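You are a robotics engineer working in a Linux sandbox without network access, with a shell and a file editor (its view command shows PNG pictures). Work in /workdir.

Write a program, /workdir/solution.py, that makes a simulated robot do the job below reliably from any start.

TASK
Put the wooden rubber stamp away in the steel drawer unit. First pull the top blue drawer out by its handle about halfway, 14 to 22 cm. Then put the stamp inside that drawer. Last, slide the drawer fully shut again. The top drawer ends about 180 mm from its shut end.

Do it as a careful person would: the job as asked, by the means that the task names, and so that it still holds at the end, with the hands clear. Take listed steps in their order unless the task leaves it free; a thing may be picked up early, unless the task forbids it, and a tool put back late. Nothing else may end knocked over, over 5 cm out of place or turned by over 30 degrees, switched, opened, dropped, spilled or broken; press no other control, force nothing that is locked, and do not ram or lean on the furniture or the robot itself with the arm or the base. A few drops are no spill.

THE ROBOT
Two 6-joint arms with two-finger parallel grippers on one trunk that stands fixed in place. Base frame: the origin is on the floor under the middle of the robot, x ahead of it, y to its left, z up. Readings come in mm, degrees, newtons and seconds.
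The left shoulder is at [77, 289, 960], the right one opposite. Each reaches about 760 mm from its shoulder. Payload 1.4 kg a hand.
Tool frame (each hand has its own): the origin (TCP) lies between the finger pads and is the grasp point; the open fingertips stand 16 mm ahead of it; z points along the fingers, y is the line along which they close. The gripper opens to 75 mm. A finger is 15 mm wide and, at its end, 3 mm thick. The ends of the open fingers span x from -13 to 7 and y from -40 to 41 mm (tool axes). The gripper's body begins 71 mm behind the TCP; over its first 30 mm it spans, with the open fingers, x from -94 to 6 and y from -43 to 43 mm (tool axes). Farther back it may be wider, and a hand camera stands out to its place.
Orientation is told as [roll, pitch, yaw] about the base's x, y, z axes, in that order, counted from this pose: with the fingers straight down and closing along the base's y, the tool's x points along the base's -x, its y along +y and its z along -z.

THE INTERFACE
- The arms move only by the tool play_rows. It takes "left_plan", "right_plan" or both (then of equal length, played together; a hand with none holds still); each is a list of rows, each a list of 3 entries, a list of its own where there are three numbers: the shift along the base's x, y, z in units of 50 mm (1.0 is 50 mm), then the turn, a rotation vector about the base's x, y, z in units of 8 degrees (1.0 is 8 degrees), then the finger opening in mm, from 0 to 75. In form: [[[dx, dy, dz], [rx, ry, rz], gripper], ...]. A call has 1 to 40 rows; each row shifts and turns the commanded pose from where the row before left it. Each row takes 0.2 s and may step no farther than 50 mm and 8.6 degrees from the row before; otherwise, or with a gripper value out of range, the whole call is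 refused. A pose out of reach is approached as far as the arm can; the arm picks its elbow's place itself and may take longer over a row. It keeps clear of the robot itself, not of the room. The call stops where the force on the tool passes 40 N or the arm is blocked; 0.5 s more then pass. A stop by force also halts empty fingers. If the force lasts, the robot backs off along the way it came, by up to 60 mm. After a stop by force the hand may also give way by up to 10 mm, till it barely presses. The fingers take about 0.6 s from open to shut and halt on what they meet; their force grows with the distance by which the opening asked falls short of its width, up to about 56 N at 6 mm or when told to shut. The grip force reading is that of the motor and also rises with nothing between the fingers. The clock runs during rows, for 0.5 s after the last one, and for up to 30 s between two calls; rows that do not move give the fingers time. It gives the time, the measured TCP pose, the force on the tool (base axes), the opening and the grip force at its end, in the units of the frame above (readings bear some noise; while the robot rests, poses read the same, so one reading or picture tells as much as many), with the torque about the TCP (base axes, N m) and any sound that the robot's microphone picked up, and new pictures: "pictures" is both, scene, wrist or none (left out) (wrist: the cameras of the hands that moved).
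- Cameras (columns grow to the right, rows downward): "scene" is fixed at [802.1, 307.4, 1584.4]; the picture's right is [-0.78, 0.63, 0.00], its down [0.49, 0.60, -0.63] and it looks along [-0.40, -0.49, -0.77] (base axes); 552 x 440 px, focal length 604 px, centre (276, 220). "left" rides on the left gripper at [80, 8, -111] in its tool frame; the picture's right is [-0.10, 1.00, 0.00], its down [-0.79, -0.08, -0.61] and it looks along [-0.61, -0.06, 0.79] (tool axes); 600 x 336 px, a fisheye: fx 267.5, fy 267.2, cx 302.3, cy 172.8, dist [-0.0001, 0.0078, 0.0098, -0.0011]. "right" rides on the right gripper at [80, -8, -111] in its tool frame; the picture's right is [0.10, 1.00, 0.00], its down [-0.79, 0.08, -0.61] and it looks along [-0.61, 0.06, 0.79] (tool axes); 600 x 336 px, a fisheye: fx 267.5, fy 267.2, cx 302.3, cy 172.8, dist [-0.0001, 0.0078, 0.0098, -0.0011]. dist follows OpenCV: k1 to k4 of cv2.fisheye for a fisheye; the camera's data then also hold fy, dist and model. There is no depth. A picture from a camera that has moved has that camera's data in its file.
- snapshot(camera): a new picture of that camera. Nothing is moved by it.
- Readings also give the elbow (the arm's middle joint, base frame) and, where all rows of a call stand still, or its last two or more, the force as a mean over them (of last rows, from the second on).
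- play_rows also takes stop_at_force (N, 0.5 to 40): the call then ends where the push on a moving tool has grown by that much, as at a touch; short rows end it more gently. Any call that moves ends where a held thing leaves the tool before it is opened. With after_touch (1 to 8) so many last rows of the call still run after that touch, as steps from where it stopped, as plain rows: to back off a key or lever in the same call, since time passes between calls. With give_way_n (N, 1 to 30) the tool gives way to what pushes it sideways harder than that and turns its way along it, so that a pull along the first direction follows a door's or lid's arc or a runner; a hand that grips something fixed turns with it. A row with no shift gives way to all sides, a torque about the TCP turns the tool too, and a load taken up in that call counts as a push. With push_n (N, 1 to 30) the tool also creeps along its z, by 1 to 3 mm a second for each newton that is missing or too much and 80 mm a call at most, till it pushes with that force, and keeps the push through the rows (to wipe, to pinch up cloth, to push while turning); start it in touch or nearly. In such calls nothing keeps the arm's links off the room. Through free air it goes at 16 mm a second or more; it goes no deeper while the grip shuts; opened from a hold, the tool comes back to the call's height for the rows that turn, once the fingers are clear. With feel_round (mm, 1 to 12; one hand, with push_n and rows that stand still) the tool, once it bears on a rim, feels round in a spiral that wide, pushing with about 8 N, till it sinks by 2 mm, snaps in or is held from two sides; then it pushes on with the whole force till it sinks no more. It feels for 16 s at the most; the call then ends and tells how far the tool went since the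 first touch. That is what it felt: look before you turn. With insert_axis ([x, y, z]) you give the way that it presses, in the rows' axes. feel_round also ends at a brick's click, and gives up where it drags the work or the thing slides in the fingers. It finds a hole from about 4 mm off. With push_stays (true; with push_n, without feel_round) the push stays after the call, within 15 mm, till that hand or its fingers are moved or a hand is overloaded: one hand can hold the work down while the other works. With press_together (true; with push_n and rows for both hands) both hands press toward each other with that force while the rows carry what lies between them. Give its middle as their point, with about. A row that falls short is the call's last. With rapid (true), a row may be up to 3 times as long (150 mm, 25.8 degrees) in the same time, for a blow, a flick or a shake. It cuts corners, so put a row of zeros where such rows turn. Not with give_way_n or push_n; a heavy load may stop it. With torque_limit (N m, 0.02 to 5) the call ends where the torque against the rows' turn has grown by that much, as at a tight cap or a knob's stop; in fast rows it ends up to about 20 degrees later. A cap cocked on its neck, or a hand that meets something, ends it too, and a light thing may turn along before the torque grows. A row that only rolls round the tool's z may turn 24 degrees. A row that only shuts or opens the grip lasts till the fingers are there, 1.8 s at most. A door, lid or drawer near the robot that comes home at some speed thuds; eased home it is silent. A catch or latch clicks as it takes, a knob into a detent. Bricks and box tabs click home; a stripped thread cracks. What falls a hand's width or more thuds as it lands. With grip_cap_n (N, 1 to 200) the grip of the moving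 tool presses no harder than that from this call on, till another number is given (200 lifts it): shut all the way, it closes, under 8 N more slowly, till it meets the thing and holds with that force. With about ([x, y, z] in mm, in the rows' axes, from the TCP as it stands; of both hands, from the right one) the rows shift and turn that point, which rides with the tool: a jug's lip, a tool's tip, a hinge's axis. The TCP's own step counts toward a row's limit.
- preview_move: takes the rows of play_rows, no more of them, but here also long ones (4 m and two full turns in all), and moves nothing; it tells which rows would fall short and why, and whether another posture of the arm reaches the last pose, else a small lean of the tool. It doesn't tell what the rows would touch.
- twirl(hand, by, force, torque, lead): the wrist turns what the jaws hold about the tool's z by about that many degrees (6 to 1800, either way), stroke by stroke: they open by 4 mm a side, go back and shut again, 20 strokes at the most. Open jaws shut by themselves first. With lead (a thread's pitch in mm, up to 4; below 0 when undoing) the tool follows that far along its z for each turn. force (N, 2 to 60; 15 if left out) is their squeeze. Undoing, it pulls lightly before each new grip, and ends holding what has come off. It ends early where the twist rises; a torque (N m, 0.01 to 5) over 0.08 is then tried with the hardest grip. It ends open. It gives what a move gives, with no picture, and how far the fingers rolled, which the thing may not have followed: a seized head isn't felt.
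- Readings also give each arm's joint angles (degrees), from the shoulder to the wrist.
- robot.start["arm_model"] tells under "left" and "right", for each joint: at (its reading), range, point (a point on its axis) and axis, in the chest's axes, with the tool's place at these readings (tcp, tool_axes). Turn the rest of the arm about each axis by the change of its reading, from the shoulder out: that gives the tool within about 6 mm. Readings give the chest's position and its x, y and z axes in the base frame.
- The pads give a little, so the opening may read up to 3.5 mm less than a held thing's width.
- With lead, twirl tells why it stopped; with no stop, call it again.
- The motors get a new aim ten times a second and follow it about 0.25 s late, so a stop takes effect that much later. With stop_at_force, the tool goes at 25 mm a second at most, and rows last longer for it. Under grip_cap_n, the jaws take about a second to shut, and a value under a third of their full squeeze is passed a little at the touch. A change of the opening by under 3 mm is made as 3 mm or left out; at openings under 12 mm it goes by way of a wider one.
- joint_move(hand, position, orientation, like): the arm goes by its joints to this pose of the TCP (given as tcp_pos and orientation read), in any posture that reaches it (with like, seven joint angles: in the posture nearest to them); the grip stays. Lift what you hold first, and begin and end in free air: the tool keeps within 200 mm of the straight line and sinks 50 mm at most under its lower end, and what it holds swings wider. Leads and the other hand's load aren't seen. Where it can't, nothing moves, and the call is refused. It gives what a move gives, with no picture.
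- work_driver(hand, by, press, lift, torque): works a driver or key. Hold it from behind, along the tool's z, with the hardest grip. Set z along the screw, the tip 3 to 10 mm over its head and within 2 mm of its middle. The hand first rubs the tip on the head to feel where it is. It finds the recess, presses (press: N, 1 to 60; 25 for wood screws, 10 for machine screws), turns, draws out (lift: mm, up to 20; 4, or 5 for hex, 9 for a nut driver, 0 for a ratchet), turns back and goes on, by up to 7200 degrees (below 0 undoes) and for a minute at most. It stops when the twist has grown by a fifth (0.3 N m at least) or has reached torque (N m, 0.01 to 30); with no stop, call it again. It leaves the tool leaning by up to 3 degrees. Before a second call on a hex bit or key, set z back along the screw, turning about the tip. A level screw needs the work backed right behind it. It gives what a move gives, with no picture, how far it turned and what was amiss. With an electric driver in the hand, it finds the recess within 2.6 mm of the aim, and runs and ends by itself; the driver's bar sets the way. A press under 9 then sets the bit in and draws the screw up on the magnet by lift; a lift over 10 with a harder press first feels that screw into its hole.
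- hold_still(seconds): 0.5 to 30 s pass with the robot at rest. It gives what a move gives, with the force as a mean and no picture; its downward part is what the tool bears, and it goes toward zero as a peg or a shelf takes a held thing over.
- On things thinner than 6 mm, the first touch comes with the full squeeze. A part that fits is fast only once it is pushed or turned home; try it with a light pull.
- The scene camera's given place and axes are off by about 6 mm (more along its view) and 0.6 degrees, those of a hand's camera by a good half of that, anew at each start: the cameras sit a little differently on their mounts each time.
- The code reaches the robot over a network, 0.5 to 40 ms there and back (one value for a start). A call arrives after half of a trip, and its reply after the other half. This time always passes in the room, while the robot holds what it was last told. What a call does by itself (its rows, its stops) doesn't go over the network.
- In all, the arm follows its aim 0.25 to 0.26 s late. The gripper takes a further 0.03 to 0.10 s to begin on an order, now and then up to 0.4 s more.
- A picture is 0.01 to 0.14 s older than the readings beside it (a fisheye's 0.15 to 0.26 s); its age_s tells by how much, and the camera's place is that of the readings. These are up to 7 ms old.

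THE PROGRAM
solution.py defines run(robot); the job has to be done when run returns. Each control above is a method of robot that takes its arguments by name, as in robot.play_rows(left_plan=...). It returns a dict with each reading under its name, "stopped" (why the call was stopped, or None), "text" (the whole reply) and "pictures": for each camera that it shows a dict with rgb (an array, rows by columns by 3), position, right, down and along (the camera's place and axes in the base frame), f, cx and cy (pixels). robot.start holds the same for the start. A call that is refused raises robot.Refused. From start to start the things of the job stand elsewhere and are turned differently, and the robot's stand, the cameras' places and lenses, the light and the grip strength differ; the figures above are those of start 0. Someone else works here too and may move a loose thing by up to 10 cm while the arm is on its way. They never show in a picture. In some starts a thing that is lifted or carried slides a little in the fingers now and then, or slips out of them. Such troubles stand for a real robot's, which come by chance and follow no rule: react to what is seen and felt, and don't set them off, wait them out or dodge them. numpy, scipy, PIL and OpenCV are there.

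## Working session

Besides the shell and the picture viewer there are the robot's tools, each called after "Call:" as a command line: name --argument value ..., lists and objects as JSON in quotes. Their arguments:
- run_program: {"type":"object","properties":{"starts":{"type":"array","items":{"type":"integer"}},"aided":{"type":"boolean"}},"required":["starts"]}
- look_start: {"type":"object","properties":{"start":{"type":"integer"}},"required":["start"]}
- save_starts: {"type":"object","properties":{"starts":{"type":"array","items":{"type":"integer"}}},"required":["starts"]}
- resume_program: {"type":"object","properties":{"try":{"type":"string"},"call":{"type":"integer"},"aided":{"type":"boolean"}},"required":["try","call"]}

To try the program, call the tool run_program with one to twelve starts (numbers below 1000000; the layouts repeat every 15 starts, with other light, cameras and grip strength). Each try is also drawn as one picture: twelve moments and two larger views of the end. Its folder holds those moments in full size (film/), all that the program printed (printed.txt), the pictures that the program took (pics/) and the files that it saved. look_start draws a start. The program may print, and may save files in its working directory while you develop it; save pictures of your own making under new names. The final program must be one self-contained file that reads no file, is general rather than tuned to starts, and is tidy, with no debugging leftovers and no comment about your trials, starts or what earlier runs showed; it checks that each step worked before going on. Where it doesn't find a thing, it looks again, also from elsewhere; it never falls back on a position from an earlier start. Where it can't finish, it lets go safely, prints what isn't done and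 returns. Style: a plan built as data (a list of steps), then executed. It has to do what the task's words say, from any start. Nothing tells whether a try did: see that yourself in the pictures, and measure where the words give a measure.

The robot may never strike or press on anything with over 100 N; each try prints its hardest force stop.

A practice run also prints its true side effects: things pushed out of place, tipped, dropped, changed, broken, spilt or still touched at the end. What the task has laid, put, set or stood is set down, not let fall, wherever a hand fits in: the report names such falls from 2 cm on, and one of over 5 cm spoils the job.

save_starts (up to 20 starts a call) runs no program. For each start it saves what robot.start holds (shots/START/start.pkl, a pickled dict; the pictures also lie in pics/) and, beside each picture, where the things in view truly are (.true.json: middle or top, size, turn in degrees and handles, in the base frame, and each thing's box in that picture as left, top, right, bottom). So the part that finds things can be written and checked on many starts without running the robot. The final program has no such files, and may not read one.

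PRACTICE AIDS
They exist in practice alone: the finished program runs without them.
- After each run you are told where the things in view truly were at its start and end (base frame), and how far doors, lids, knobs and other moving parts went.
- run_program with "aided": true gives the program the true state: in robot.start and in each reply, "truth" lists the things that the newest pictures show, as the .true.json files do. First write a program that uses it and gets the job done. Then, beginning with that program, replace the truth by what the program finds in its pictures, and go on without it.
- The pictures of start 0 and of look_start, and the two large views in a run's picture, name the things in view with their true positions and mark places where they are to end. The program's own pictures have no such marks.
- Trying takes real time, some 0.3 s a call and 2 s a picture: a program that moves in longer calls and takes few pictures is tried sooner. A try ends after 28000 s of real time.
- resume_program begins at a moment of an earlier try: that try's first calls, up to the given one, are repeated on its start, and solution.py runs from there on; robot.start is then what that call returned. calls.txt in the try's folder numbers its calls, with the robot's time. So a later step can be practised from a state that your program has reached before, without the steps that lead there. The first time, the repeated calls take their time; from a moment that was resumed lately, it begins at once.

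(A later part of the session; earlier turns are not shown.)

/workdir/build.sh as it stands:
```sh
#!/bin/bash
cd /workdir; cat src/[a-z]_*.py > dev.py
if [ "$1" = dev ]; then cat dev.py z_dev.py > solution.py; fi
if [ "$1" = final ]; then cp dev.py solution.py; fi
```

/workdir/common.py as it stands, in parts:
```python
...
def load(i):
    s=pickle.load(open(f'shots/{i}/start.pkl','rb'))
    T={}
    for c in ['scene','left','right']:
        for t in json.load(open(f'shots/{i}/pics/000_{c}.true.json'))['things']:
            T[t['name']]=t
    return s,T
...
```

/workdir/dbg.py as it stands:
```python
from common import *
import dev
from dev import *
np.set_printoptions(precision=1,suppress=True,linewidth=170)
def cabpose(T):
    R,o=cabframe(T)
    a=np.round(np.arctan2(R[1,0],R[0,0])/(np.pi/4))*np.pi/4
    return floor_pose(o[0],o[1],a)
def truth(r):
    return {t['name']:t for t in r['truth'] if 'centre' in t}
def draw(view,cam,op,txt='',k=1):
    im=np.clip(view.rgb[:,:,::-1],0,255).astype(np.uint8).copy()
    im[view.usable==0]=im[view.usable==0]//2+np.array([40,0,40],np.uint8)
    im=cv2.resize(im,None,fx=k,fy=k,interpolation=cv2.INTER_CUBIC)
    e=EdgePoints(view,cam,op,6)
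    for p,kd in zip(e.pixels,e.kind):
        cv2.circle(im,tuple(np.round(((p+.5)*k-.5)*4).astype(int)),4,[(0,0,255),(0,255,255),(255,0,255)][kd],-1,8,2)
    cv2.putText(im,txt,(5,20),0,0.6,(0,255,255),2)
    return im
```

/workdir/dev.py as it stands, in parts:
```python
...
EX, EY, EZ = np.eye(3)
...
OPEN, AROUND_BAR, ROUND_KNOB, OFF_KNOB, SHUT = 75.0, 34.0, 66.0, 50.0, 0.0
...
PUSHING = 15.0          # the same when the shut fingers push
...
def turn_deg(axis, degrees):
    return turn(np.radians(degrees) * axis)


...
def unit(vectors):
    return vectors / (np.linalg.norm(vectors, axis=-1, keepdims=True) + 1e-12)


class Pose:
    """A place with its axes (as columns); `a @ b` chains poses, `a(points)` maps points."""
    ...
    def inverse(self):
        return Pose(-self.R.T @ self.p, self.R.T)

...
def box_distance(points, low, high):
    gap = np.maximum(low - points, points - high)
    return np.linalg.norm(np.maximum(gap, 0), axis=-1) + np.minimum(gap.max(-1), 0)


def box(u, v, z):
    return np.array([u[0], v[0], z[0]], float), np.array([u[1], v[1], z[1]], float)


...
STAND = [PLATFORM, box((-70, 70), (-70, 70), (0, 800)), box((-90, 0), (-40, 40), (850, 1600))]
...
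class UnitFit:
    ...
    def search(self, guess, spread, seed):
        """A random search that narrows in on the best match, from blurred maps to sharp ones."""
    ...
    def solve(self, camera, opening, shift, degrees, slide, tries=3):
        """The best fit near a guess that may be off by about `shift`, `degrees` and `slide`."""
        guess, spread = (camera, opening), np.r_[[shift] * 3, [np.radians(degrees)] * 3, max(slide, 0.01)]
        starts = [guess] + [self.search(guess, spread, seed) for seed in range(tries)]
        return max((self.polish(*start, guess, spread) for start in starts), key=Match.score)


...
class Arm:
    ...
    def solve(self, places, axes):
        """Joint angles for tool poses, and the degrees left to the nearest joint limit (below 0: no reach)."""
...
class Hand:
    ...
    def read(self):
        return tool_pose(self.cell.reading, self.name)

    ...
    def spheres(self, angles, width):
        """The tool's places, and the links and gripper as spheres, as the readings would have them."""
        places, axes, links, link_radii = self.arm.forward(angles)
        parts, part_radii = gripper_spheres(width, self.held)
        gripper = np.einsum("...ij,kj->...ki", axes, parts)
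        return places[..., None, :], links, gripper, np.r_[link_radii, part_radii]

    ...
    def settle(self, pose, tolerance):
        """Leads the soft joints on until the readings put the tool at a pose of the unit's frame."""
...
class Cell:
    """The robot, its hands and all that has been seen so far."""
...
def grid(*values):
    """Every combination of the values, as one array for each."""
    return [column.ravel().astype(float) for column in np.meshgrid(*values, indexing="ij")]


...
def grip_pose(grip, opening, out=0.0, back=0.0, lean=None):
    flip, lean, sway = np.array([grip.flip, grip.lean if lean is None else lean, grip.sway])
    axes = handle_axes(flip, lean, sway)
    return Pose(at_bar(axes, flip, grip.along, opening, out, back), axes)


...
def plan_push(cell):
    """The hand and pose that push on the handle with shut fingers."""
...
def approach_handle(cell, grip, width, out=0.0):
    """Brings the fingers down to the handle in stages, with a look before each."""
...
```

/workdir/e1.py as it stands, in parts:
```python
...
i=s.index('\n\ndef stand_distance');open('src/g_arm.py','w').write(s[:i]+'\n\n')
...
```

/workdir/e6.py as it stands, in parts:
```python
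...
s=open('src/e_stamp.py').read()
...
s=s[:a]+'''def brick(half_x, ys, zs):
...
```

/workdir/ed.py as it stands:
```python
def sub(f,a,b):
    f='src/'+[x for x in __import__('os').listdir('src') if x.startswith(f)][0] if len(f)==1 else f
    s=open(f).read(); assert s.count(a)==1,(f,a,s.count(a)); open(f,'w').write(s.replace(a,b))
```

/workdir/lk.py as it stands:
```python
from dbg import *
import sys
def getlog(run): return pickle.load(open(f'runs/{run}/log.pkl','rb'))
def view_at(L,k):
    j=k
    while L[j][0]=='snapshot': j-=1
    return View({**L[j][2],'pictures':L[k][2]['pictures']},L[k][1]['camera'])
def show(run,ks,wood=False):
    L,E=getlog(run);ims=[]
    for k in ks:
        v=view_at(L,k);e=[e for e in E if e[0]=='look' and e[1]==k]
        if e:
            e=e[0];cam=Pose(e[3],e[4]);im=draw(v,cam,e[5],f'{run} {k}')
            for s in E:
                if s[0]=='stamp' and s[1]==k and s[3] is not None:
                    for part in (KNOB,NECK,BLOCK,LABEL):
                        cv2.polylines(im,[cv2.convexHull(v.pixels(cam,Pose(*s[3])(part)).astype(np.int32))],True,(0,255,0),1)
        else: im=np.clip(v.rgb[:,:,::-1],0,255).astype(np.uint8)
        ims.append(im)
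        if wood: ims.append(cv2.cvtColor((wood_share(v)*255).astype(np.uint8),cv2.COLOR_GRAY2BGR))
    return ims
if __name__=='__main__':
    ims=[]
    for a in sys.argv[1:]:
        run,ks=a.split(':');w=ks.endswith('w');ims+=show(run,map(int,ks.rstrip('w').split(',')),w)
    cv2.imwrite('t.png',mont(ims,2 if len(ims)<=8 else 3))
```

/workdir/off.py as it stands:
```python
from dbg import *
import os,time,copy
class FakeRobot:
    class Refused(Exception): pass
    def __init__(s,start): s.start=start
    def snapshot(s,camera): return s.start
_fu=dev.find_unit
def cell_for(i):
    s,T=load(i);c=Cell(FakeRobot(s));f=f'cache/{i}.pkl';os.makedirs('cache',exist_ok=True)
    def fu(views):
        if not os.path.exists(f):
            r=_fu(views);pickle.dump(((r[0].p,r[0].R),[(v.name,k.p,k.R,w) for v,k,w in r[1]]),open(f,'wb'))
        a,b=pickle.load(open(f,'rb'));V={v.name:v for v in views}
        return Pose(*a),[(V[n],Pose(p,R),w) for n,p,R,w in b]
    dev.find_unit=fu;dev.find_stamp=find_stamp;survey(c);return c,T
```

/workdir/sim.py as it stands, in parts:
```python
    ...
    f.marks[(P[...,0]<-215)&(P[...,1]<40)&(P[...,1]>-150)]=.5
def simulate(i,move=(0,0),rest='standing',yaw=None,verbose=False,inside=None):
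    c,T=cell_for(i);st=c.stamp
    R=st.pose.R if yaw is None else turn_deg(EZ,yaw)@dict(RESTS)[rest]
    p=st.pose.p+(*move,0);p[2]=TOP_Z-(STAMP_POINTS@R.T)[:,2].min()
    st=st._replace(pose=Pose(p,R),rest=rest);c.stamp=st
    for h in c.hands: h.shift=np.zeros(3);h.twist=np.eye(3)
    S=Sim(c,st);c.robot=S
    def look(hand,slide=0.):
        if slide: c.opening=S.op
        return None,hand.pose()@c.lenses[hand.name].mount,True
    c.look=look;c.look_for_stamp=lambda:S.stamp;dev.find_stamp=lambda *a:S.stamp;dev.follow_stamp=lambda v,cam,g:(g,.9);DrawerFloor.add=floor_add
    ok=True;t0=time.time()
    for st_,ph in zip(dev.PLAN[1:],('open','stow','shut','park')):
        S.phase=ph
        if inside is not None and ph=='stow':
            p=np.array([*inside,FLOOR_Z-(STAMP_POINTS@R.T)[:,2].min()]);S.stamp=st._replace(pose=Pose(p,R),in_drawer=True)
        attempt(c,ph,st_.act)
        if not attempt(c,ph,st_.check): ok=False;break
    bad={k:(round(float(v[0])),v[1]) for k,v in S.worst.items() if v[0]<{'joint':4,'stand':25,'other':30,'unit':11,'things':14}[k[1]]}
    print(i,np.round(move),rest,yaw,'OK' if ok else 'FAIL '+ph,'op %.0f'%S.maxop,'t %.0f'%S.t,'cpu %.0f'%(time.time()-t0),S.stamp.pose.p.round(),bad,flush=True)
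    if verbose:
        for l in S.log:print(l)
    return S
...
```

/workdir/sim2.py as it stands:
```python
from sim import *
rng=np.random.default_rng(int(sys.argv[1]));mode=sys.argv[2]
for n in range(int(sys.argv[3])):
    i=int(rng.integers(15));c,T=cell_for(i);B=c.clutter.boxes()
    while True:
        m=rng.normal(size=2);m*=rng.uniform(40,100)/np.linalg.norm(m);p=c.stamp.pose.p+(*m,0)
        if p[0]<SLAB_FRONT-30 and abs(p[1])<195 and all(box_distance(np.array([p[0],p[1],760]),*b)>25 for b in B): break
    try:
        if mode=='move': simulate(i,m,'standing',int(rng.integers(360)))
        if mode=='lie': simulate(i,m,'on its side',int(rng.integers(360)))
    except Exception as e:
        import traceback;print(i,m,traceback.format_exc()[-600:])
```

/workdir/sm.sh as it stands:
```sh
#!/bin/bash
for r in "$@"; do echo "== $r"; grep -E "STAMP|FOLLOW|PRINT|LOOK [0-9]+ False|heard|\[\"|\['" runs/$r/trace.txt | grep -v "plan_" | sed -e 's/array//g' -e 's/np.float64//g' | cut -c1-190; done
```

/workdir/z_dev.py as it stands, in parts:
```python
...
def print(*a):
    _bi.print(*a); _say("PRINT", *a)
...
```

```bash
cd /workdir && for s in 43 36; do echo == $s; sed -n '/plan_push/,$p' runs/012_start$s/trace.txt | sed -e 's/array//g' -e 's/np.float64//g' | cut -c1-300 | grep -v route | head -50; done;  sed -n '1,/plan_view/p' runs/012_start36/trace.txt | sed -e 's/array//g' -e 's/np.float64//g' | cut -c1-300 | grep -v route
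```

```text
== 43
  plan_push ['right', 1.0, 14.0, 0.0, 0.0, 0] 0.4s
72 r t118.2 at [200.7  -3.8 694.3] lag [-1.6 -3.8  1.9] 0.9d F [-1.  -1.4  0.1] w 0.0 op 174.4  
73 r t118.9 at [201.1  -3.8 694.2] lag [-1.2 -3.8  1.8] 0.9d F [-0.5  0.4  1.3] w 0.0 op 174.4  
  LOOK 74 True n103 s0.76 m0.71 op 170.1 true 174.4 shift [-9.1  6.4 -6.9] twist [ 1.4 -0.3 -0.6] 1.4s
75 r t121.6 at [192.1  -0.3 667.1] lag [-1.4 -3.6  1.9] 0.7d F [-1.7 -1.6  2.7] w 0.0 op 174.4 out of reach ["right hand out of reach, approached as far as the arm can: row 4 (row 4: the arm would meet the robot's body; short by 4.0 mm and 1.0 degrees)"]
PRINT slide the drawer shut: the right hand didn't get there (out of reach)
76 r t122.3 at [192.2  -0.3 667.1] lag [ 0.1 -0.   0. ] 0.0d F [-0.2  0.5  1.8] w 0.0 op 174.4  
77 r t123.1 at [192.5  -0.5 667.2] lag [ 0.2 -0.2 -0.9] 0.0d F [-1.3 -1.   1.5] w 0.0 op 174.4 out of reach ["right hand out of reach, approached as far as the arm can: row 1 (row 1: the arm would meet the robot's body; short by 10.0 mm and 0.0 degrees)"]
78 r t123.8 at [192.5  -0.4 667.1] lag [ 0.2 -0.1 -1. ] 0.0d F [-1.2 -0.1  0.6] w 0.0 op 174.4  
  LOOK 79 True n100 s0.74 m0.73 op 168.8 true 174.4 shift [-11.3   6.8  -7.7] twist [ 1.3 -0.3 -1.2] 0.7s
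  plan_push ['left', -1.0, 6.0, 0.0, 0.0, 0] 0.4s
80 r t134.3 at [ 117.2  384.3 1003.2] lag [ 2.1  3.5 -7.8] 1.4d F [-1.7  0.3 -1.9] w 0.0 op 174.4  
81 l t143.7 at [192.4  -0.1 700.8] lag [-2.3 -0.1  4.1] 0.7d F [ 0.7 -1.2  2.5] w 0.0 op 174.4  
82 l t144.4 at [192.5  -0.1 700.8] lag [-2.2 -0.1  4.1] 0.7d F [ 1.3 -1.6  2.3] w 0.0 op 174.4  
  LOOK 83 True n100 s0.73 m0.71 op 170.0 true 174.4 shift [-9.9 -7.8 -4.1] twist [-3.4  0.8  0.5] 1.1s
84 l t147.2 at [192.6  -2.1 660.2] lag [-1.8 -2.2  2.4] 0.2d F [ 1.  -3.6  2.1] w 0.0 op 174.4  
85 l t148.0 at [192.6  -2.  660.3] lag [-1.8 -2.1  2.5] 0.2d F [-0.1 -2.7  2.1] w 0.0 op 174.4  
  LOOK 86 True n64 s0.64 m0.65 op 170.2 true 174.4 shift [-10.5  -9.   -5.1] twist [-3.4  1.5  1. ] 0.6s
87 l t150.1 at [189.9   2.5 627.5] lag [-0.7  0.3  3. ] 0.5d F [ 2.4 -4.   3.7] w 0.0 op 174.4  
88 l t150.8 at [188.2   2.9 627.4] lag [-1.4  2.7  3.3] 0.7d F [ 0.7 -0.4  1.3] w 0.0 op 174.4  
89 l t151.6 at [189.2   0.9 625.7] lag [-0.9  3.   1.9] 0.5d F [-0.1  1.4  0.2] w 0.0 op 174.4  
90 l t155.1 at [ 38.3  -3.5 624.4] lag [15.5 -3.5  0.8] 2.8d F [ 7.7 -4.6  5. ] w 0.0 op 37.0  
91 l t156.8 at [ 18.7  -3.7 624.3] lag [16.2 -3.7  0.7] 3.0d F [ 7.4 -3.6  4.4] w 0.0 op 18.1  
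92 l t160.2 at [ 11.   -3.7 624.1] lag [16.5 -3.7  0.5] 3.2d F [ 7.4 -5.7  5.6] w 0.0 op 10.4  
93 l t163.5 at [  2.4  -3.6 624.1] lag [15.9 -3.6  0.5] 3.0d F [ 7.8 -5.7  4.7] w 0.0 op 2.0  
94 l t166.8 at [ -0.1  -3.8 623.7] lag [21.4 -3.8  0.1] 4.1d F [ 9.6 -6.1  5.9] w 0.0 op -0.0  
95 l t170.1 at [ -0.6  -4.1 623.3] lag [28.9 -4.1 -0.3] 5.8d F [11.5 -7.1  7.5] w 0.0 op -0.0  
96 l t172.3 at [ 12.2  -9.2 615.9] lag [-1.2 -5.1 -7.4] 0.7d F [-6.4  8.5 -5.5] w 0.0 op -0.0  
97 l t174.1 at [ 27.4  -8.2 666.1] lag [-2.4 -2.7 -9. ] 0.4d F [-7.9  9.2 -4.5] w 0.0 op -0.0  
98 l t174.8 at [ 28.   -8.8 666.1] lag [-1.8 -3.3 -9. ] 0.5d F [-4.4  4.7 -2.9] w 0.0 op -0.0  
  LOOK 99 True n123 s0.64 m0.63 op -1.6 true -0.0 shift [ -2.  -11.4  -3.2] twist [-3.  -0.5  0.5] 1.5s
100 l t185.4 at [ 117.4 -526.9 1013.4] lag [-5.9 -0.3 -2.1] 0.7d F [-3.5 -0.9  2.2] w 0.0 op -0.0  
PRINT The stamp is in the top drawer, and the drawer is shut.
== 36
  plan_push ['left', -1.0, 2.0, 10.0, 0.0, 0] 0.4s
77 r t121.2 at [  78.9  535.4 1017.8] lag [-0.3 -1.7 -3.2] 0.9d F [-0.8  0.4 -1.4] w 49.9 op 156.0  
78 l t130.0 at [178.8  14.4 699.4] lag [-0.9  2.8  2.2] 1.1d F [-0.3  0.5  2.5] w 0.0 op 156.0  
79 l t130.8 at [178.8  14.4 699.5] lag [-0.9  2.8  2.3] 1.1d F [-1.4  0.1  1.3] w 0.0 op 156.0  
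  LOOK 80 True n88 s0.74 m0.72 op 159.5 true 156.0 shift [ 7.8 -1.8  4.3] twist [1.1 2.5 4.2] 1.2s
81 l t133.6 at [180.8   6.6 663.8] lag [0.3 3.8 3.2] 0.7d F [-0.9  1.5  1.9] w 0.0 op 156.0  
82 l t134.3 at [180.9   6.3 663.7] lag [0.4 3.5 3.1] 0.6d F [-0.3 -0.2  2.2] w 0.0 op 156.0  
  LOOK 83 False n62 s0.64 m0.64 op 159.5 true 156.0 shift [ 7.8 -1.8  4.3] twist [1.1 2.5 4.2] 1.7s
84 l t137.7 at [180.8  -3.4 628. ] lag [2.9 0.6 2.7] 0.3d F [ 1.4 -0.1  3.4] w 0.0 op 156.0  
85 l t138.4 at [178.5   0.2 627. ] lag [2.5 1.9 1.4] 0.5d F [ 1.8 -1.3  1.9] w 0.0 op 156.0  
86 l t141.8 at [ 38.2   0.2 622.2] lag [15.4  0.8 -1.5] 2.9d F [ 5.1 -1.5  4.1] w 0.0 op 27.5  
87 l t143.5 at [ 19.9   0.5 622.1] lag [17.3  1.  -1.6] 3.0d F [ 5.9 -1.1  3.6] w 0.0 op 9.2  
88 l t146.9 at [ 11.5  -0.  622. ] lag [16.9  0.5 -1.7] 3.2d F [ 6.6 -0.8  3. ] w 0.0 op 1.2  
89 l t150.2 at [ 10.2  -0.3 622.4] lag [23.6  0.2 -1.3] 4.5d F [10.1 -1.2  6.6] w 0.0 op -0.0  
90 l t152.2 at [ 25.4  -2.4 618.1] lag [ 1.2 -2.1 -4.3] 0.7d F [-1.4  2.  -3.7] w 0.0 op -0.0  
91 l t153.9 at [ 41.7   6.9 667.1] lag [-0.9 -1.6 -5. ] 0.4d F [-2.8  0.9 -2.6] w 0.0 op -0.0  
92 l t154.7 at [ 41.7   6.9 667. ] lag [-0.9 -1.6 -5.1] 0.4d F [-2.5  1.2 -2.5] w 0.0 op -0.0  
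  LOOK 93 True n152 s0.70 m0.79 op -1.7 true -0.0 shift [ 5.8 -4.7  6.2] twist [2.1 1.  4. ] 1.4s
94 l t164.0 at [  81.7 -364.9 1020.9] lag [ 2.   0.9 -4.2] 0.7d F [-1.5  0.4 -1. ] w 0.0 op -0.0  
PRINT The stamp is in the top drawer, and the drawer is shut.
  UNIT (([384.8,  83.4,   0. ]), [('left', 1.0), ('right', 1.0)]) err [4.  0.1] 9.8s
  STAMP scene (([-109.4,  127. ,  784.6]), 'standing', False, 0.88, 1.0) true [-104.  120.  784.] 0.7s
  plan_pull ['left', -1.0, 18.0, 0.0, 0.0, 90.0] 0.5s
4 r t15.2 at [  74.3  531.6 1020.6] lag [-1.9  0.8 -0.7] 0.2d F [-3.1  1.  -0.7] w 74.9 op 0.0  
5 l t19.0 at [ 36.2   1.6 752.8] lag [-1.5  1.6  4.8] 1.0d F [ 0.2 -0.   0.9] w 34.2 op 0.0  
6 l t19.8 at [ 36.2   1.6 752.8] lag [-1.5  1.6  4.8] 1.0d F [0.4 0.2 1.8] w 34.2 op 0.0  
  LOOK 7 True n138 s0.71 m0.85 op 0.0 true 0.0 shift [ 7.3 -4.5  8. ] twist [2.3 0.5 3.6] 1.5s
8 l t23.3 at [ 23.4  -0.  693.8] lag [1.2 1.6 2.8] 0.4d F [ 4.4 -3.4  4.3] w 34.2 op 0.0  
9 l t24.0 at [ 23.3   0.3 694. ] lag [1.1 1.9 3. ] 0.4d F [ 2.  -2.4  1.6] w 34.2 op 0.0  
  LOOK 10 True n91 s0.54 m0.70 op 0.0 true 0.0 shift [ 9.1 -4.6  9.4] twist [2.3 0.8 3.1] 1.1s
11 l t26.7 at [ 10.4  -1.6 662.3] lag [1.7 0.3 2.9] 0.2d F [ 3.8 -3.1  4.3] w 34.2 op 0.0  
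12 l t27.4 at [ 10.1  -1.5 662.4] lag [1.4 0.4 3. ] 0.2d F [ 2.4 -0.4  2.4] w 34.2 op 0.0  
  LOOK 13 True n66 s0.45 m0.53 op 0.0 true 0.0 shift [ 9.1 -5.2 10.1] twist [2.1 0.3 3.6] 1.0s
14 l t30.0 at [ -1.    1.1 629.5] lag [1.3 1.5 3.4] 0.3d F [ 2.1 -1.2  1.7] w 34.2 op 0.0  
15 l t31.3 at [ -1.6   0.8 629.2] lag [0.7 1.2 3.1] 0.6d F [ 2.2 -0.4  2.2] w 10.2 op 0.2  
16 l t33.7 at [ 72.3   3.1 629.7] lag [-15.4   3.5   3.6] 2.9d F [-5.6 -1.1 -0.3] w 10.2 op 72.4  
17 l t34.9 at [ 92.5   3.  629.7] lag [-16.3   3.4   3.6] 3.2d F [-4.3 -1.6 -0.7] w 10.2 op 92.4  
18 l t36.2 at [ 91.3   2.3 630.2] lag [-1.2 -0.7  0.5] 0.4d F [-0.8  0.4  0.3] w 10.2 op 92.5  
19 l t37.4 at [ 91.3   2.3 630.2] lag [-1.2 -0.7  0.5] 0.4d F [-0.6 -0.3 -1.3] w 34.2 op 92.5  
  plan_hook ['left', -1.0, 1.0, 0.0, 0.0, 160.0] 0.0s
20 l t38.1 at [ 91.3   2.3 630.2] lag [-1.2 -0.7  0.5] 0.4d F [-0.6  0.6 -0.4] w 34.2 op 92.5  
  LOOK 21 True n48 s0.47 m0.51 op 92.3 true 92.5 shift [ 5.1 -5.1  6.3] twist [2.9 0.6 3.8] 0.7s
22 l t40.7 at [103.2  -0.9 628.8] lag [ 0.  -0.9  0. ] 0.7d F [ 2.5 -2.9  1.5] w 34.2 op 92.5  
23 l t42.6 at [153.5   0.9 629.1] lag [-17.4   0.9   0.3] 4.2d F [-4.7 -0.1 -3.1] w 34.6 op 140.0  
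24 l t43.6 at [168.9   1.  628.8] lag [-15.8   1.    0. ] 4.1d F [-6.1  0.1 -1.3] w 34.6 op 155.5 out of reach ["left hand out of reach, approached as far as the arm can: row 2 (row 2: the arm would meet the robot's body; short by 4.0 mm and 0.0 degrees)"]
25 l t44.7 at [167.6   0.9 628.7] lag [-1.3 -0.1 -0.1] 0.6d F [ 1.  -2.6  1. ] w 34.2 op 155.5  
26 l t46.5 at [169.3   0.2 678.4] lag [-0.3 -1.1 -3. ] 0.3d F [-1.4  1.6 -5.3] w 34.2 op 156.0  
  plan_view ['left', (([ 83.7, -86.6, 840. ]), 'z', [0.0, 0.0, -1.0], 'x', [0.5, -0.87, 0.0])] 0.0s
```

```bash
cd /workdir && cat > q13.py <<'EOF'
from lk import *
import sys,glob,re
class FR:
    def __init__(s,st): s.start=st
for run in sorted(glob.glob('runs/01[0-9]_*')):
    run=run[5:];L,E=getlog(run);c=None
    for k,(n,a,r) in enumerate(L):
        if n=='play_rows' and 'out of reach' in r['text']:
            c=c or Cell(FR(L[0][2]));h=c.hands['right_plan' in a];c.reading=r;p=h.read();q,sl=h.arm.solve(p.p,p.R)
            pl,li,gr,ra=h.spheres(q,r[h.name+'_width']);P=np.concatenate([li,pl+gr]);D=np.array([box_distance(P,*b)-ra for b in STAND]);i=np.unravel_index(D.argmin(),D.shape)
            print(run,k,h.name,'slack %.1f'%sl,'stand %.1f'%D.min(),i,P[i[1]],np.degrees(q),re.search(r'\(row.*',r['text'])[0][:110])
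EOF
OMP_NUM_THREADS=1 python q13.py; cat o1.txt o2.txt | grep -v OK; wc -l o1.txt o2.txt
```

```text
010_start13 24 left slack 33.2 stand 32.9 (np.int64(0), np.int64(8)) [ 220.4 -112.1  869.1] [-68.7  69.7  80.2  23.5   6.7  21. ] (row 3: the arm would meet the robot's body; short by 6.0 mm and 0.0 degrees)
010_start13 25 left slack 33.3 stand 32.9 (np.int64(0), np.int64(8)) [ 220.4 -112.   869.1] [-68.7  69.7  80.3  23.5   6.7  21. ] (row 1: the arm would meet the robot's body; short by 10.0 mm and 0.0 degrees)
010_start13 26 left slack 33.3 stand 32.8 (np.int64(0), np.int64(8)) [ 220.3 -112.   869.1] [-68.8  69.7  80.3  23.5   6.7  21. ] (row 1: the arm would meet the robot's body; short by 10.0 mm and 0.0 degrees)
010_start6 25 left slack 27.8 stand 30.0 (np.int64(0), np.int64(8)) [217.4  22.9 868.7] [-60.4  55.9 119.4   5.6   3.3  33.2] (row 2: the arm would meet the robot's body; short by 13.0 mm and 0.0 degrees)
010_start6 26 left slack 27.8 stand 29.9 (np.int64(0), np.int64(8)) [217.3  22.9 868.7] [-60.4  55.9 119.4   5.6   3.3  33.2] (row 1: the arm would meet the robot's body; short by 4.0 mm and 0.0 degrees)
010_start6 27 left slack 27.8 stand 29.9 (np.int64(0), np.int64(8)) [217.3  22.9 868.7] [-60.4  55.9 119.4   5.6   3.3  33.2] (row 1: the arm would meet the robot's body; short by 4.0 mm and 0.0 degrees)
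010_start6 61 right slack 35.6 stand 32.7 (np.int64(0), np.int64(8)) [220.8  97.7 866.6] [ 68.   68.2  85.   12.9   0.8 -23.7] (row 2: the arm would meet the robot's body; short by 5.0 mm and 0.0 degrees)
010_start6 62 right slack 35.7 stand 32.2 (np.int64(0), np.int64(8)) [220.3  97.6 866.3] [ 68.   68.2  85.1  12.8   0.8 -23.6] (row 1: the arm would meet the robot's body; short by 3.0 mm and 0.0 degrees)
010_start6 63 right slack 35.7 stand 32.2 (np.int64(0), np.int64(8)) [220.3  97.6 866.3] [ 68.   68.2  85.1  12.8   0.8 -23.6] (row 1: the arm would meet the robot's body; short by 4.0 mm and 0.0 degrees)
011_start28 25 left slack 32.8 stand 34.6 (np.int64(0), np.int64(8)) [ 219.7 -116.5  876.6] [-69.   69.2  79.3  26.8   3.2  20.2] (row 5: the arm would meet the robot's body; short by 3.0 mm and 0.0 degrees)
011_start28 87 left slack 35.9 stand 27.0 (np.int64(0), np.int64(12)) [ 207.  -112.5  847.6] [-70.2  63.3  85.6  26.4   2.9  19.7] (row 3: the arm would meet the robot's body; short by 10.0 mm and 0.0 degrees)
012_start36 24 left slack 28.2 stand 27.0 (np.int64(0), np.int64(8)) [216.2  21.9 860.1] [-60.7  57.8 118.5   5.8   2.4  33.1] (row 2: the arm would meet the robot's body; short by 4.0 mm and 0.0 degrees)
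012_start43 75 right slack 23.9 stand 14.3 (np.int64(0), np.int64(12)) [193.5 -25.  858.7] [ 63.4  45.2 127.2   0.6 -10.6 -28. ] (row 4: the arm would meet the robot's body; short by 4.0 mm and 1.0 degrees)
012_start43 77 right slack 23.9 stand 14.0 (np.int64(0), np.int64(12)) [193.1 -24.8 858.8] [ 63.5  45.2 127.2   0.6 -10.6 -28. ] (row 1: the arm would meet the robot's body; short by 10.0 mm and 0.0 degrees)
stow: neither hand can take the stamp to the drawer
11 [-68.  39.] on its side 155 FAIL stow op 179 t 24 cpu 47 [-230.   37.  761.] {}
  13 o1.txt
  19 o2.txt
  32 total
```

```bash
cd /workdir && pkill -f sim2.py; cat > e9.py <<'EOF'
from ed import sub
sub('j','''def plan_push(cell):
    """The hand and pose that push on the handle with shut fingers."""
    flip, lean, sway, along = grid((1, -1), range(-8, 33, 2), range(-30, 31, 10), (-35, 0, 35))
''','''def plan_push(cell, like=None):
    """The hand and pose that push on the handle with shut fingers; with `like`, only the lean is chosen anew."""
    variants = ([like.flip], [like.sway], [like.along]) if like else ((1, -1), range(-30, 31, 10), (-35, 0, 35))
    flip, sway, along, lean = grid(*variants, range(-8, 33, 2))
''')
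sub('j','''    for hand in cell.hands:
        least = np.inf
''','''    for hand in [like.hand] if like else cell.hands:
        least = np.inf
''')
sub('k','''def approach_handle(cell, grip, width, out=0.0):
    """Brings the fingers down to the handle in stages, with a look before each."""
''','''def approach_handle(cell, grip, width, out=0.0, replan=None):
    """Brings the fingers down to the handle in stages, with a look before each; gives the grip as last planned."""
''')
sub('k','''        hand.settle(grip_pose(grip, cell.opening, out, back), 2.5 if back == 0 else 5.0)
''','''        grip = replan(cell, grip) if replan else grip
        hand.settle(grip_pose(grip, cell.opening, out, back), 2.5 if back == 0 else 5.0)
    return grip
''')
sub('k','''    push, first = plan_push(cell), cell.opening
    hand, inward = push.hand, -cell.unit.R[:, 0]
    approach_handle(cell, push, SHUT, out=PUSHING + 4)
''','''    push = approach_handle(cell, plan_push(cell), SHUT, out=PUSHING + 4, replan=plan_push)
    hand, first, inward = push.hand, cell.opening, -cell.unit.R[:, 0]
''')
EOF
python e9.py; ./build.sh; cat > q14.py <<'EOF'
from off import *
for i in range(15):
    s,T=load(i);U=cabpose(T);I=U.inverse()
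    print(i,'yaw %.0f'%(np.degrees(np.arctan2(U.R[1,0],U.R[0,0]))%360),'unit',U.p[:2],'robot in unit',I.p[:2],'stamp',I(T['rubber stamp']['centre'])[:2],np.array(T['rubber stamp']['centre'][:2]),
      {k[:5]:I(T[k]['centre'])[:2].round().tolist() for k in ('spray bottle','red reject tray') if k in T},'chest',s['chest position'][2],s['left_tcp_pos'],s['right_tcp_pos'])
EOF
OMP_NUM_THREADS=1 python q14.py
```

```text
0 yaw 135 unit [401. -76.] robot in unit [337.3 229.8] stamp [-149.9 -107.5] [ 583. -106.] {} chest 960.0 [320.3, 92.5, 977.3] [309.4, -244.9, 998.9]
1 yaw 180 unit [437.  30.] robot in unit [437.  30.] stamp [-147.  114.] [584. -84.] {'spray': [-337.0, -175.0], 'red r': [-327.0, -0.0]} chest 959.9 [371.2, 137.6, 910.5] [299.2, -148.0, 1002.7]
2 yaw 225 unit [429. -23.] robot in unit [ 287.1 -319.6] stamp [-292.   -20.5] [621. 198.] {'spray': [-486.0, -175.0]} chest 960.0 [352.1, 179.9, 962.2] [316.7, -101.4, 939.8]
3 yaw 135 unit [401. -76.] robot in unit [337.3 229.8] stamp [-242.5  164.8] [ 456. -364.] {'red r': [-433.0, 134.0]} chest 959.9 [272.1, 15.5, 957.7] [273.6, -283.3, 974.1]
4 yaw 90 unit [ 280. -237.] robot in unit [237. 280.] stamp [-116.  -36.] [ 316. -353.] {'spray': [-442.0, -92.0], 'red r': [-433.0, 83.0]} chest 959.9 [266.7, -51.0, 940.6] [239.1, -362.8, 908.4]
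5 yaw 135 unit [401.  66.] robot in unit [236.9 330.2] stamp [-157.7   16.3] [501. -57.] {'red r': [-400.0, -0.0]} chest 959.9 [376.9, 213.2, 910.0] [310.0, -123.8, 970.8]
6 yaw 180 unit [387.  80.] robot in unit [387.  80.] stamp [-104.  120.] [491. -40.] {'spray': [-342.0, -175.0], 'red r': [-333.0, -0.0]} chest 960.0 [359.0, 162.1, 950.5] [262.2, -71.5, 1010.3]
7 yaw 135 unit [436. -40.] robot in unit [336.6 280. ] stamp [-126.6   57.3] [ 485. -170.] {} chest 960.1 [269.2, 52.5, 958.5] [229.2, -495.3, 972.8]
8 yaw 135 unit [401. -76.] robot in unit [337.3 229.8] stamp [-227.   -81.3] [ 619. -179.] {} chest 959.9 [270.6, 30.3, 957.3] [337.4, -204.4, 960.1]
9 yaw 135 unit [436.  30.] robot in unit [287.1 329.5] stamp [-289.2   77.1] [ 586. -229.] {} chest 960.0 [264.8, 71.9, 996.7] [298.6, -149.6, 998.7]
10 yaw 135 unit [401.  -5.] robot in unit [287.1 280. ] stamp [-67.9  96.2] [ 381. -121.] {'red r': [-433.0, 70.0]} chest 960.0 [328.1, 62.4, 911.2] [333.6, -211.9, 929.8]
11 yaw 90 unit [ 280. -287.] robot in unit [287. 280.] stamp [-161.   -2.] [ 282. -448.] {'spray': [-361.0, -175.0], 'red r': [-351.0, -0.0]} chest 960.1 [273.5, -5.3, 910.9] [268.6, -347.3, 979.6]
12 yaw 135 unit [366. -40.] robot in unit [287.1 230.5] stamp [-80.6 104.7] [ 349. -171.] {'red r': [-433.0, 93.0]} chest 960.0 [268.9, 42.8, 960.1] [301.9, -252.9, 963.8]
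13 yaw 180 unit [437. -70.] robot in unit [437. -70.] stamp [-184.   30.] [ 621. -100.] {} chest 959.9 [282.8, 428.5, 991.4] [318.2, -232.6, 991.9]
14 yaw 135 unit [436. -40.] robot in unit [336.6 280. ] stamp [-218.5  -61.5] [ 634. -151.] {} chest 960.0 [326.0, 78.4, 910.2] [317.9, -232.2, 945.8]
```

```bash
cd /workdir && python - <<'EOF'
from ed import sub
sub('sim.py',"def simulate(i,move=(0,0),rest='standing',yaw=None,verbose=False,inside=None):\n    c,T=cell_for(i);st=c.stamp","def simulate(i,move=(0,0),rest='standing',yaw=None,verbose=False,inside=None,c=None):\n    c=c or cell_for(i)[0];st=c.stamp")
EOF
cat > sim3.py <<'EOF'
from sim import *
rng=np.random.default_rng(int(sys.argv[1]))
for n in range(int(sys.argv[2])):
    yaw=int(rng.choice([90,135,180,225,270,135,180]))
    if yaw==180: u,v=rng.choice([387,437,487]),rng.choice([-170,-120,-70,-20,30,80,130,180])
    elif yaw in(135,225): u,v=rng.choice([237,287,337,387]),rng.choice([180,230,280,330,380])
    else: u,v=rng.choice([187,237,287,337]),rng.choice([230,280,330,380])
    if yaw>180: v=-v
    R=turn_deg(EZ,yaw);U=Pose(-R@(u,v,0),R)
    for _ in range(200):
        p=np.array([rng.uniform(-300,-65),rng.uniform(-170,170),807]);b=U(p)
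        if min(np.hypot(b[0]-77,b[1]-289),np.hypot(b[0]-77,b[1]+289))<585: break
    else: continue
    c,T=cell_for(0);c.unit=U;c.stamp=c.stamp._replace(pose=Pose(p,np.eye(3)))
    tu=min(p[0]-rng.uniform(160,260),-327);tv=rng.uniform(0,130);bu=tu-10
    B=[box((tu-110,tu+110),(tv-110,tv+110),(745,817)),box((bu-65,bu+65),(tv-225,tv-125),(745,1020))]
    c.clutter.boxes=lambda cautious=False:list(B)
    try: simulate(f'yaw{yaw} u{u} v{v} st{p[:2].round()}',yaw=int(rng.integers(360)),c=c)
    except Exception as e:
        import traceback;print(yaw,u,v,traceback.format_exc()[-600:])
EOF
export OMP_NUM_THREADS=1; (timeout 560 python sim3.py 1 45 > o1.txt 2>&1 & timeout 560 python sim3.py 2 45 > o2.txt 2>&1; wait); cat o1.txt o2.txt | cut -c1-250
```

```text
yaw225 u337 v-330 st[-227.  -26.] [0 0] standing 342 OK op 179 t 98 cpu 14 [ 59. 120. 607.] {}
yaw270 u287 v-230 st[-123.   13.] [0 0] standing 9 OK op 179 t 87 cpu 22 [ 43. 130. 607.] {}
yaw90 u237 v230 st[-269.  -33.] [0 0] standing 163 OK op 179 t 89 cpu 20 [ 43. -50. 607.] {}
yaw90 u337 v230 st[-186.  163.] [0 0] standing 100 OK op 179 t 91 cpu 21 [ 43. -50. 607.] {}
yaw180 u437 v180 st[-179. -131.] [0 0] standing 99 OK op 181 t 93 cpu 19 [ 44. 130. 607.] {('open', 'unit'): (10, (2, 20, [115.0, 0.0, 628.0])), ('shut', 'unit'): (8, (2, 30, [186.0, 0.0, 627.0]))}
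yaw180 u437 v130 st[-192. -149.] [0 0] standing 330 OK op 181 t 92 cpu 18 [ 44. 130. 607.] {('open', 'unit'): (10, (2, 20, [115.0, 0.0, 628.0])), ('shut', 'unit'): (8, (2, 26, [186.0, 0.0, 627.0]))}
yaw135 u337 v380 st[-103.    3.] [0 0] standing 93 OK op 179 t 96 cpu 16 [ 59. 130. 607.] {}
yaw90 u187 v330 st[-139.   98.] [0 0] standing 295 OK op 179 t 92 cpu 22 [ 59.  60. 607.] {}
yaw180 u387 v-20 st[-99. 123.] [0 0] standing 29 OK op 164 t 98 cpu 15 [ 24. 130. 607.] {('open', 'stand'): (25, 'left'), ('open', 'unit'): (1, (2, 11, [175.0, -1.0, 629.0])), ('shut', 'unit'): (-5, (2, 38, [170.0, 0.0, 630.0]))}
yaw270 u237 v-380 st[-148.   75.] [0 0] standing 2 OK op 179 t 86 cpu 27 [ 43. 130. 607.] {}
yaw225 u237 v-330 st[-111.  158.] [0 0] standing 230 OK op 179 t 89 cpu 9 [ 43. 130. 607.] {}
yaw180 u487 v130 st[-161. -162.] [0 0] standing 152 OK op 180 t 89 cpu 12 [ 44. 130. 607.] {('open', 'unit'): (10, (2, 25, [-1.0, 0.0, 629.0]))}
yaw180 u487 v-20 st[-119.  -98.] [0 0] standing 318 OK op 180 t 90 cpu 14 [ 44. 130. 607.] {('open', 'unit'): (10, (2, 25, [-1.0, -0.0, 629.0]))}
yaw135 u387 v280 st[-275.   45.] [0 0] standing 59 OK op 179 t 97 cpu 15 [ 27. 130. 607.] {}
yaw225 u337 v-180 st[-96.  45.] [0 0] standing 155 OK op 180 t 105 cpu 13 [ 44. 130. 607.] {('open', 'unit'): (11, (2, 37, [-1.0, 34.0, 630.0]))}
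yaw180 u437 v130 st[-66. -87.] [0 0] standing 70 OK op 181 t 91 cpu 17 [ 44. 130. 607.] {('open', 'unit'): (10, (2, 20, [115.0, 0.0, 628.0])), ('shut', 'unit'): (8, (2, 26, [186.0, 0.0, 627.0]))}
yaw180 u387 v180 st[-136. -126.] [0 0] standing 274 OK op 164 t 97 cpu 16 [ 24. 110. 607.] {('open', 'stand'): (24, 'left'), ('open', 'unit'): (4, (2, 26, [179.0, 2.0, 643.0])), ('shut', 'joint'): (3, 'left'), ('shut', 'unit'): (-5, (2, 38, [170.0, 0
yaw225 u337 v-280 st[-129.  -46.] [0 0] standing 164 OK op 179 t 96 cpu 16 [ 43. 130. 607.] {}
shut: neither hand reaches the open drawer's handle
yaw135 u237 v180 st[-233.  -63.] [0 0] standing 73 FAIL shut op 182 t 65 cpu 14 [  45. -100.  607.] {('open', 'stand'): (2, 'left'), ('open', 'unit'): (-15, (2, 25, [157.0, -94.0, 680.0]))}
yaw90 u337 v380 st[-114.   88.] [0 0] standing 278 OK op 179 t 88 cpu 12 [ 43. 130. 607.] {}
yaw180 u487 v-70 st[-73. -33.] [0 0] standing 180 OK op 180 t 89 cpu 9 [ 28. 130. 607.] {('open', 'unit'): (10, (2, 37, [-1.0, 0.0, 629.0]))}
yaw135 u237 v380 st[-246.  116.] [0 0] standing 264 OK op 179 t 98 cpu 8 [ 43. 130. 607.] {}
yaw90 u287 v380 st[-177.  -65.] [0 0] standing 249 OK op 179 t 93 cpu 12 [ 43. 120. 607.] {}
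yaw180 u387 v-170 st[-122.  -48.] [0 0] standing 355 OK op 164 t 93 cpu 10 [ 24. 130. 607.] {('open', 'stand'): (24, 'right'), ('open', 'unit'): (4, (2, 38, [179.0, -2.0, 643.0])), ('shut', 'unit'): (-5, (2, 38, [170.0, 0.0, 630.0]))}
yaw180 u437 v80 st[-72. -73.] [0 0] standing 181 OK op 181 t 91 cpu 16 [ 44. 130. 607.] {('shut', 'unit'): (8, (2, 26, [186.0, 0.0, 627.0]))}
yaw135 u237 v280 st[-296.  -67.] [0 0] standing 325 OK op 189 t 108 cpu 12 [ 48. 130. 607.] {('open', 'stand'): (-5, 'left'), ('open', 'unit'): (-15, (2, 24, [122.0, -124.0, 685.0])), ('shut', 'unit'): (2, (1, 11, [4.0, -34.0, 624.0]))}
yaw135 u387 v230 st[-111.   44.] [0 0] standing 218 OK op 179 t 95 cpu 15 [ 43. 130. 607.] {}
yaw180 u387 v-120 st[-213.   -8.] [0 0] standing 160 OK op 160 t 97 cpu 15 [ 23. 130. 607.] {('open', 'unit'): (4, (2, 20, [174.0, -0.0, 656.0])), ('shut', 'unit'): (-3, (2, 38, [166.0, 0.0, 629.0]))}
yaw135 u337 v180 st[-114.   36.] [0 0] standing 139 OK op 180 t 104 cpu 10 [ 44. 130. 607.] {('open', 'unit'): (11, (2, 25, [-1.0, -34.0, 630.0]))}
yaw90 u287 v280 st[-116.  -85.] [0 0] standing 103 OK op 179 t 87 cpu 14 [ 43. -70. 607.] {}
yaw180 u437 v30 st[-141.   24.] [0 0] standing 278 OK op 181 t 91 cpu 19 [ 44. 130. 607.] {('shut', 'unit'): (8, (2, 26, [186.0, -0.0, 627.0]))}
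yaw135 u237 v330 st[-266.   74.] [0 0] standing 183 OK op 179 t 97 cpu 9 [ 43. 130. 607.] {}
yaw90 u187 v280 st[-255.   13.] [0 0] standing 62 OK op 179 t 93 cpu 17 [ 43. -70. 607.] {}
yaw135 u387 v230 st[-142.  117.] [0 0] standing 286 OK op 179 t 96 cpu 15 [ 43. 130. 607.] {}
yaw90 u187 v330 st[-278.   34.] [0 0] standing 129 OK op 179 t 92 cpu 17 [ 43.  90. 607.] {}
yaw135 u287 v180 st[-109. -139.] [0 0] standing 107 OK op 185 t 109 cpu 19 [ 46. -90. 607.] {('shut', 'stand'): (23, 'left'), ('shut', 'unit'): (-3, (2, 27, [191.0, -33.0, 630.0]))}
yaw180 u387 v180 st[-235.   54.] [0 0] standing 19 OK op 164 t 97 cpu 21 [ 24. 130. 607.] {('open', 'stand'): (24, 'left'), ('open', 'unit'): (4, (2, 26, [179.0, 2.0, 643.0])), ('shut', 'joint'): (3, 'left'), ('shut', 'unit'): (-5, (2, 38, [170.0, 0.
yaw135 u287 v330 st[-201.   45.] [0 0] standing 240 OK op 179 t 99 cpu 10 [ 43. 130. 607.] {}
yaw180 u437 v-170 st[-91.  94.] [0 0] standing 67 OK op 181 t 92 cpu 16 [ 28. 130. 607.] {('open', 'unit'): (10, (2, 32, [115.0, 0.0, 628.0])), ('shut', 'unit'): (8, (2, 38, [186.0, 0.0, 627.0]))}
yaw135 u287 v280 st[-253.  131.] [0 0] standing 249 OK op 179 t 98 cpu 9 [ 59. 130. 607.] {}
yaw270 u287 v-280 st[-179.   32.] [0 0] standing 146 OK op 179 t 88 cpu 18 [ 43. 130. 607.] {}
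yaw225 u387 v-280 st[-105.   -1.] [0 0] standing 220 OK op 179 t 97 cpu 13 [ 43. 120. 607.] {}
yaw135 u337 v180 st[-135.  -15.] [0 0] standing 77 OK op 180 t 105 cpu 10 [ 44. 130. 607.] {('open', 'unit'): (11, (2, 25, [-1.0, -34.0, 630.0]))}
yaw225 u287 v-330 st[-204. -103.] [0 0] standing 350 OK op 179 t 101 cpu 14 [ 43. 120. 607.] {}
yaw135 u337 v180 st[-295.  113.] [0 0] standing 40 OK op 180 t 106 cpu 11 [ 44. 120. 607.] {('open', 'unit'): (11, (2, 25, [-1.0, -34.0, 630.0]))}
yaw225 u287 v-330 st[-124.   25.] [0 0] standing 223 OK op 179 t 89 cpu 13 [ 43. 130. 607.] {}
yaw225 u387 v-280 st[-138.   19.] [0 0] standing 81 OK op 179 t 97 cpu 17 [ 43. 130. 607.] {}
yaw225 u387 v-230 st[-297.  -69.] [0 0] standing 282 OK op 179 t 98 cpu 14 [ 43. 130. 607.] {}
yaw225 u237 v-380 st[-69. -18.] [0 0] standing 20 OK op 179 t 88 cpu 11 [ 43. 130. 607.] {}
yaw135 u287 v380 st[-86. 157.] [0 0] standing 131 OK op 179 t 98 cpu 9 [ 43. 130. 607.] {}
yaw180 u437 v180 st[-193.   57.] [0 0] standing 277 OK op 181 t 92 cpu 18 [ 44. 130. 607.] {('open', 'unit'): (10, (2, 20, [115.0, 0.0, 628.0])), ('shut', 'unit'): (8, (2, 28, [186.0, 0.0, 627.0]))}
yaw135 u387 v230 st[-70.  39.] [0 0] standing 18 OK op 179 t 95 cpu 15 [ 43. 130. 607.] {}
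yaw90 u287 v230 st[-195.  104.] [0 0] standing 138 OK op 179 t 95 cpu 16 [ 43. -50. 607.] {('stow', 'stand'): (23, 'right')}
yaw270 u337 v-280 st[-71.  36.] [0 0] standing 146 OK op 179 t 85 cpu 15 [ 43. 130. 607.] {}
yaw180 u487 v80 st[-132. -105.] [0 0] standing 201 OK op 180 t 90 cpu 15 [ 44. 130. 607.] {('open', 'unit'): (10, (2, 25, [-1.0, 0.0, 629.0]))}
yaw225 u237 v-280 st[-87.  58.] [0 0] standing 1 OK op 189 t 96 cpu 15 [ 48. 130. 607.] {('open', 'stand'): (-5, 'right'), ('open', 'unit'): (-13, (2, 25, [157.0, 104.0, 678.0])), ('shut', 'unit'): (2, (1, 11, [4.0, 34.0, 624.0]))}
yaw135 u287 v280 st[-272.  159.] [0 0] standing 294 OK op 179 t 98 cpu 10 [ 43. 120. 607.] {}
yaw225 u337 v-330 st[-136. -140.] [0 0] standing 129 OK op 179 t 97 cpu 13 [ 43. 120. 607.] {}
yaw225 u337 v-230 st[-91. -88.] [0 0] standing 249 OK op 180 t 103 cpu 13 [ 44. 130. 607.] {}
yaw180 u437 v-170 st[-133.   81.] [0 0] standing 345 OK op 181 t 92 cpu 13 [ 28. 120. 607.] {('open', 'unit'): (10, (2, 32, [115.0, 0.0, 628.0])), ('shut', 'unit'): (8, (2, 38, [186.0, 0.0, 627.0]))}
yaw135 u287 v280 st[-231.   51.] [0 0] standing 152 OK op 179 t 99 cpu 8 [ 43. 120. 607.] {}
yaw135 u337 v380 st[-184.  141.] [0 0] standing 243 OK op 179 t 94 cpu 14 [ 43. 130. 607.] {}
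yaw135 u237 v230 st[-285.  112.] [0 0] standing 70 OK op 182 t 109 cpu 11 [ 28. 130. 607.] {('open', 'joint'): (2, 'left'), ('open', 'stand'): (16, 'left'), ('open', 'unit'): (11, (2, 25, [-1.0, -34.0, 629.0])), ('shut', 'joint'): (3, 'left'), ('shut
yaw270 u337 v-330 st[-87. -78.] [0 0] standing 262 OK op 179 t 84 cpu 12 [ 43. 120. 607.] {}
yaw270 u187 v-230 st[-290.   68.] [0 0] standing 268 OK op 179 t 95 cpu 13 [ 43. 130. 607.] {}
yaw135 u387 v380 st[-257.  102.] [0 0] standing 87 OK op 179 t 97 cpu 11 [ 59. 120. 607.] {}
yaw135 u387 v180 st[-142.   79.] [0 0] standing 124 OK op 180 t 95 cpu 12 [ 44. 120. 607.] {}
yaw90 u337 v230 st[-260. -118.] [0 0] standing 344 OK op 179 t 92 cpu 14 [ 43. -60. 607.] {}
yaw135 u387 v380 st[-145.  147.] [0 0] standing 346 OK op 179 t 96 cpu 12 [ 43. 130. 607.] {}
yaw135 u237 v230 st[-155. -116.] [0 0] standing 338 OK op 182 t 109 cpu 11 [  45. -130.  607.] {('open', 'joint'): (2, 'left'), ('open', 'stand'): (16, 'left'), ('open', 'unit'): (11, (2, 25, [-1.0, -34.0, 629.0])), ('shut', 'joint'): (3, 'left'), ('
yaw270 u187 v-380 st[-107.  -15.] [0 0] standing 110 OK op 179 t 96 cpu 17 [ 43. 130. 607.] {}
yaw135 u287 v180 st[-286.  -72.] [0 0] standing 264 OK op 185 t 111 cpu 10 [ 29. 110. 607.] {('shut', 'stand'): (23, 'left'), ('shut', 'unit'): (-3, (2, 27, [191.0, -33.0, 630.0]))}
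yaw180 u487 v30 st[-122.  -46.] [0 0] standing 64 OK op 180 t 95 cpu 8 [ 44. 130. 607.] {('open', 'unit'): (10, (2, 37, [-1.0, -0.0, 629.0]))}
yaw180 u387 v-20 st[-117.  115.] [0 0] standing 116 OK op 164 t 98 cpu 13 [ 24. 130. 607.] {('open', 'stand'): (25, 'left'), ('open', 'unit'): (1, (2, 11, [175.0, -1.0, 629.0])), ('shut', 'unit'): (-5, (2, 38, [170.0, 0.0, 630.0]))}
yaw90 u187 v230 st[-240.  -21.] [0 0] standing 187 OK op 179 t 92 cpu 19 [  43. -100.  607.] {}
```

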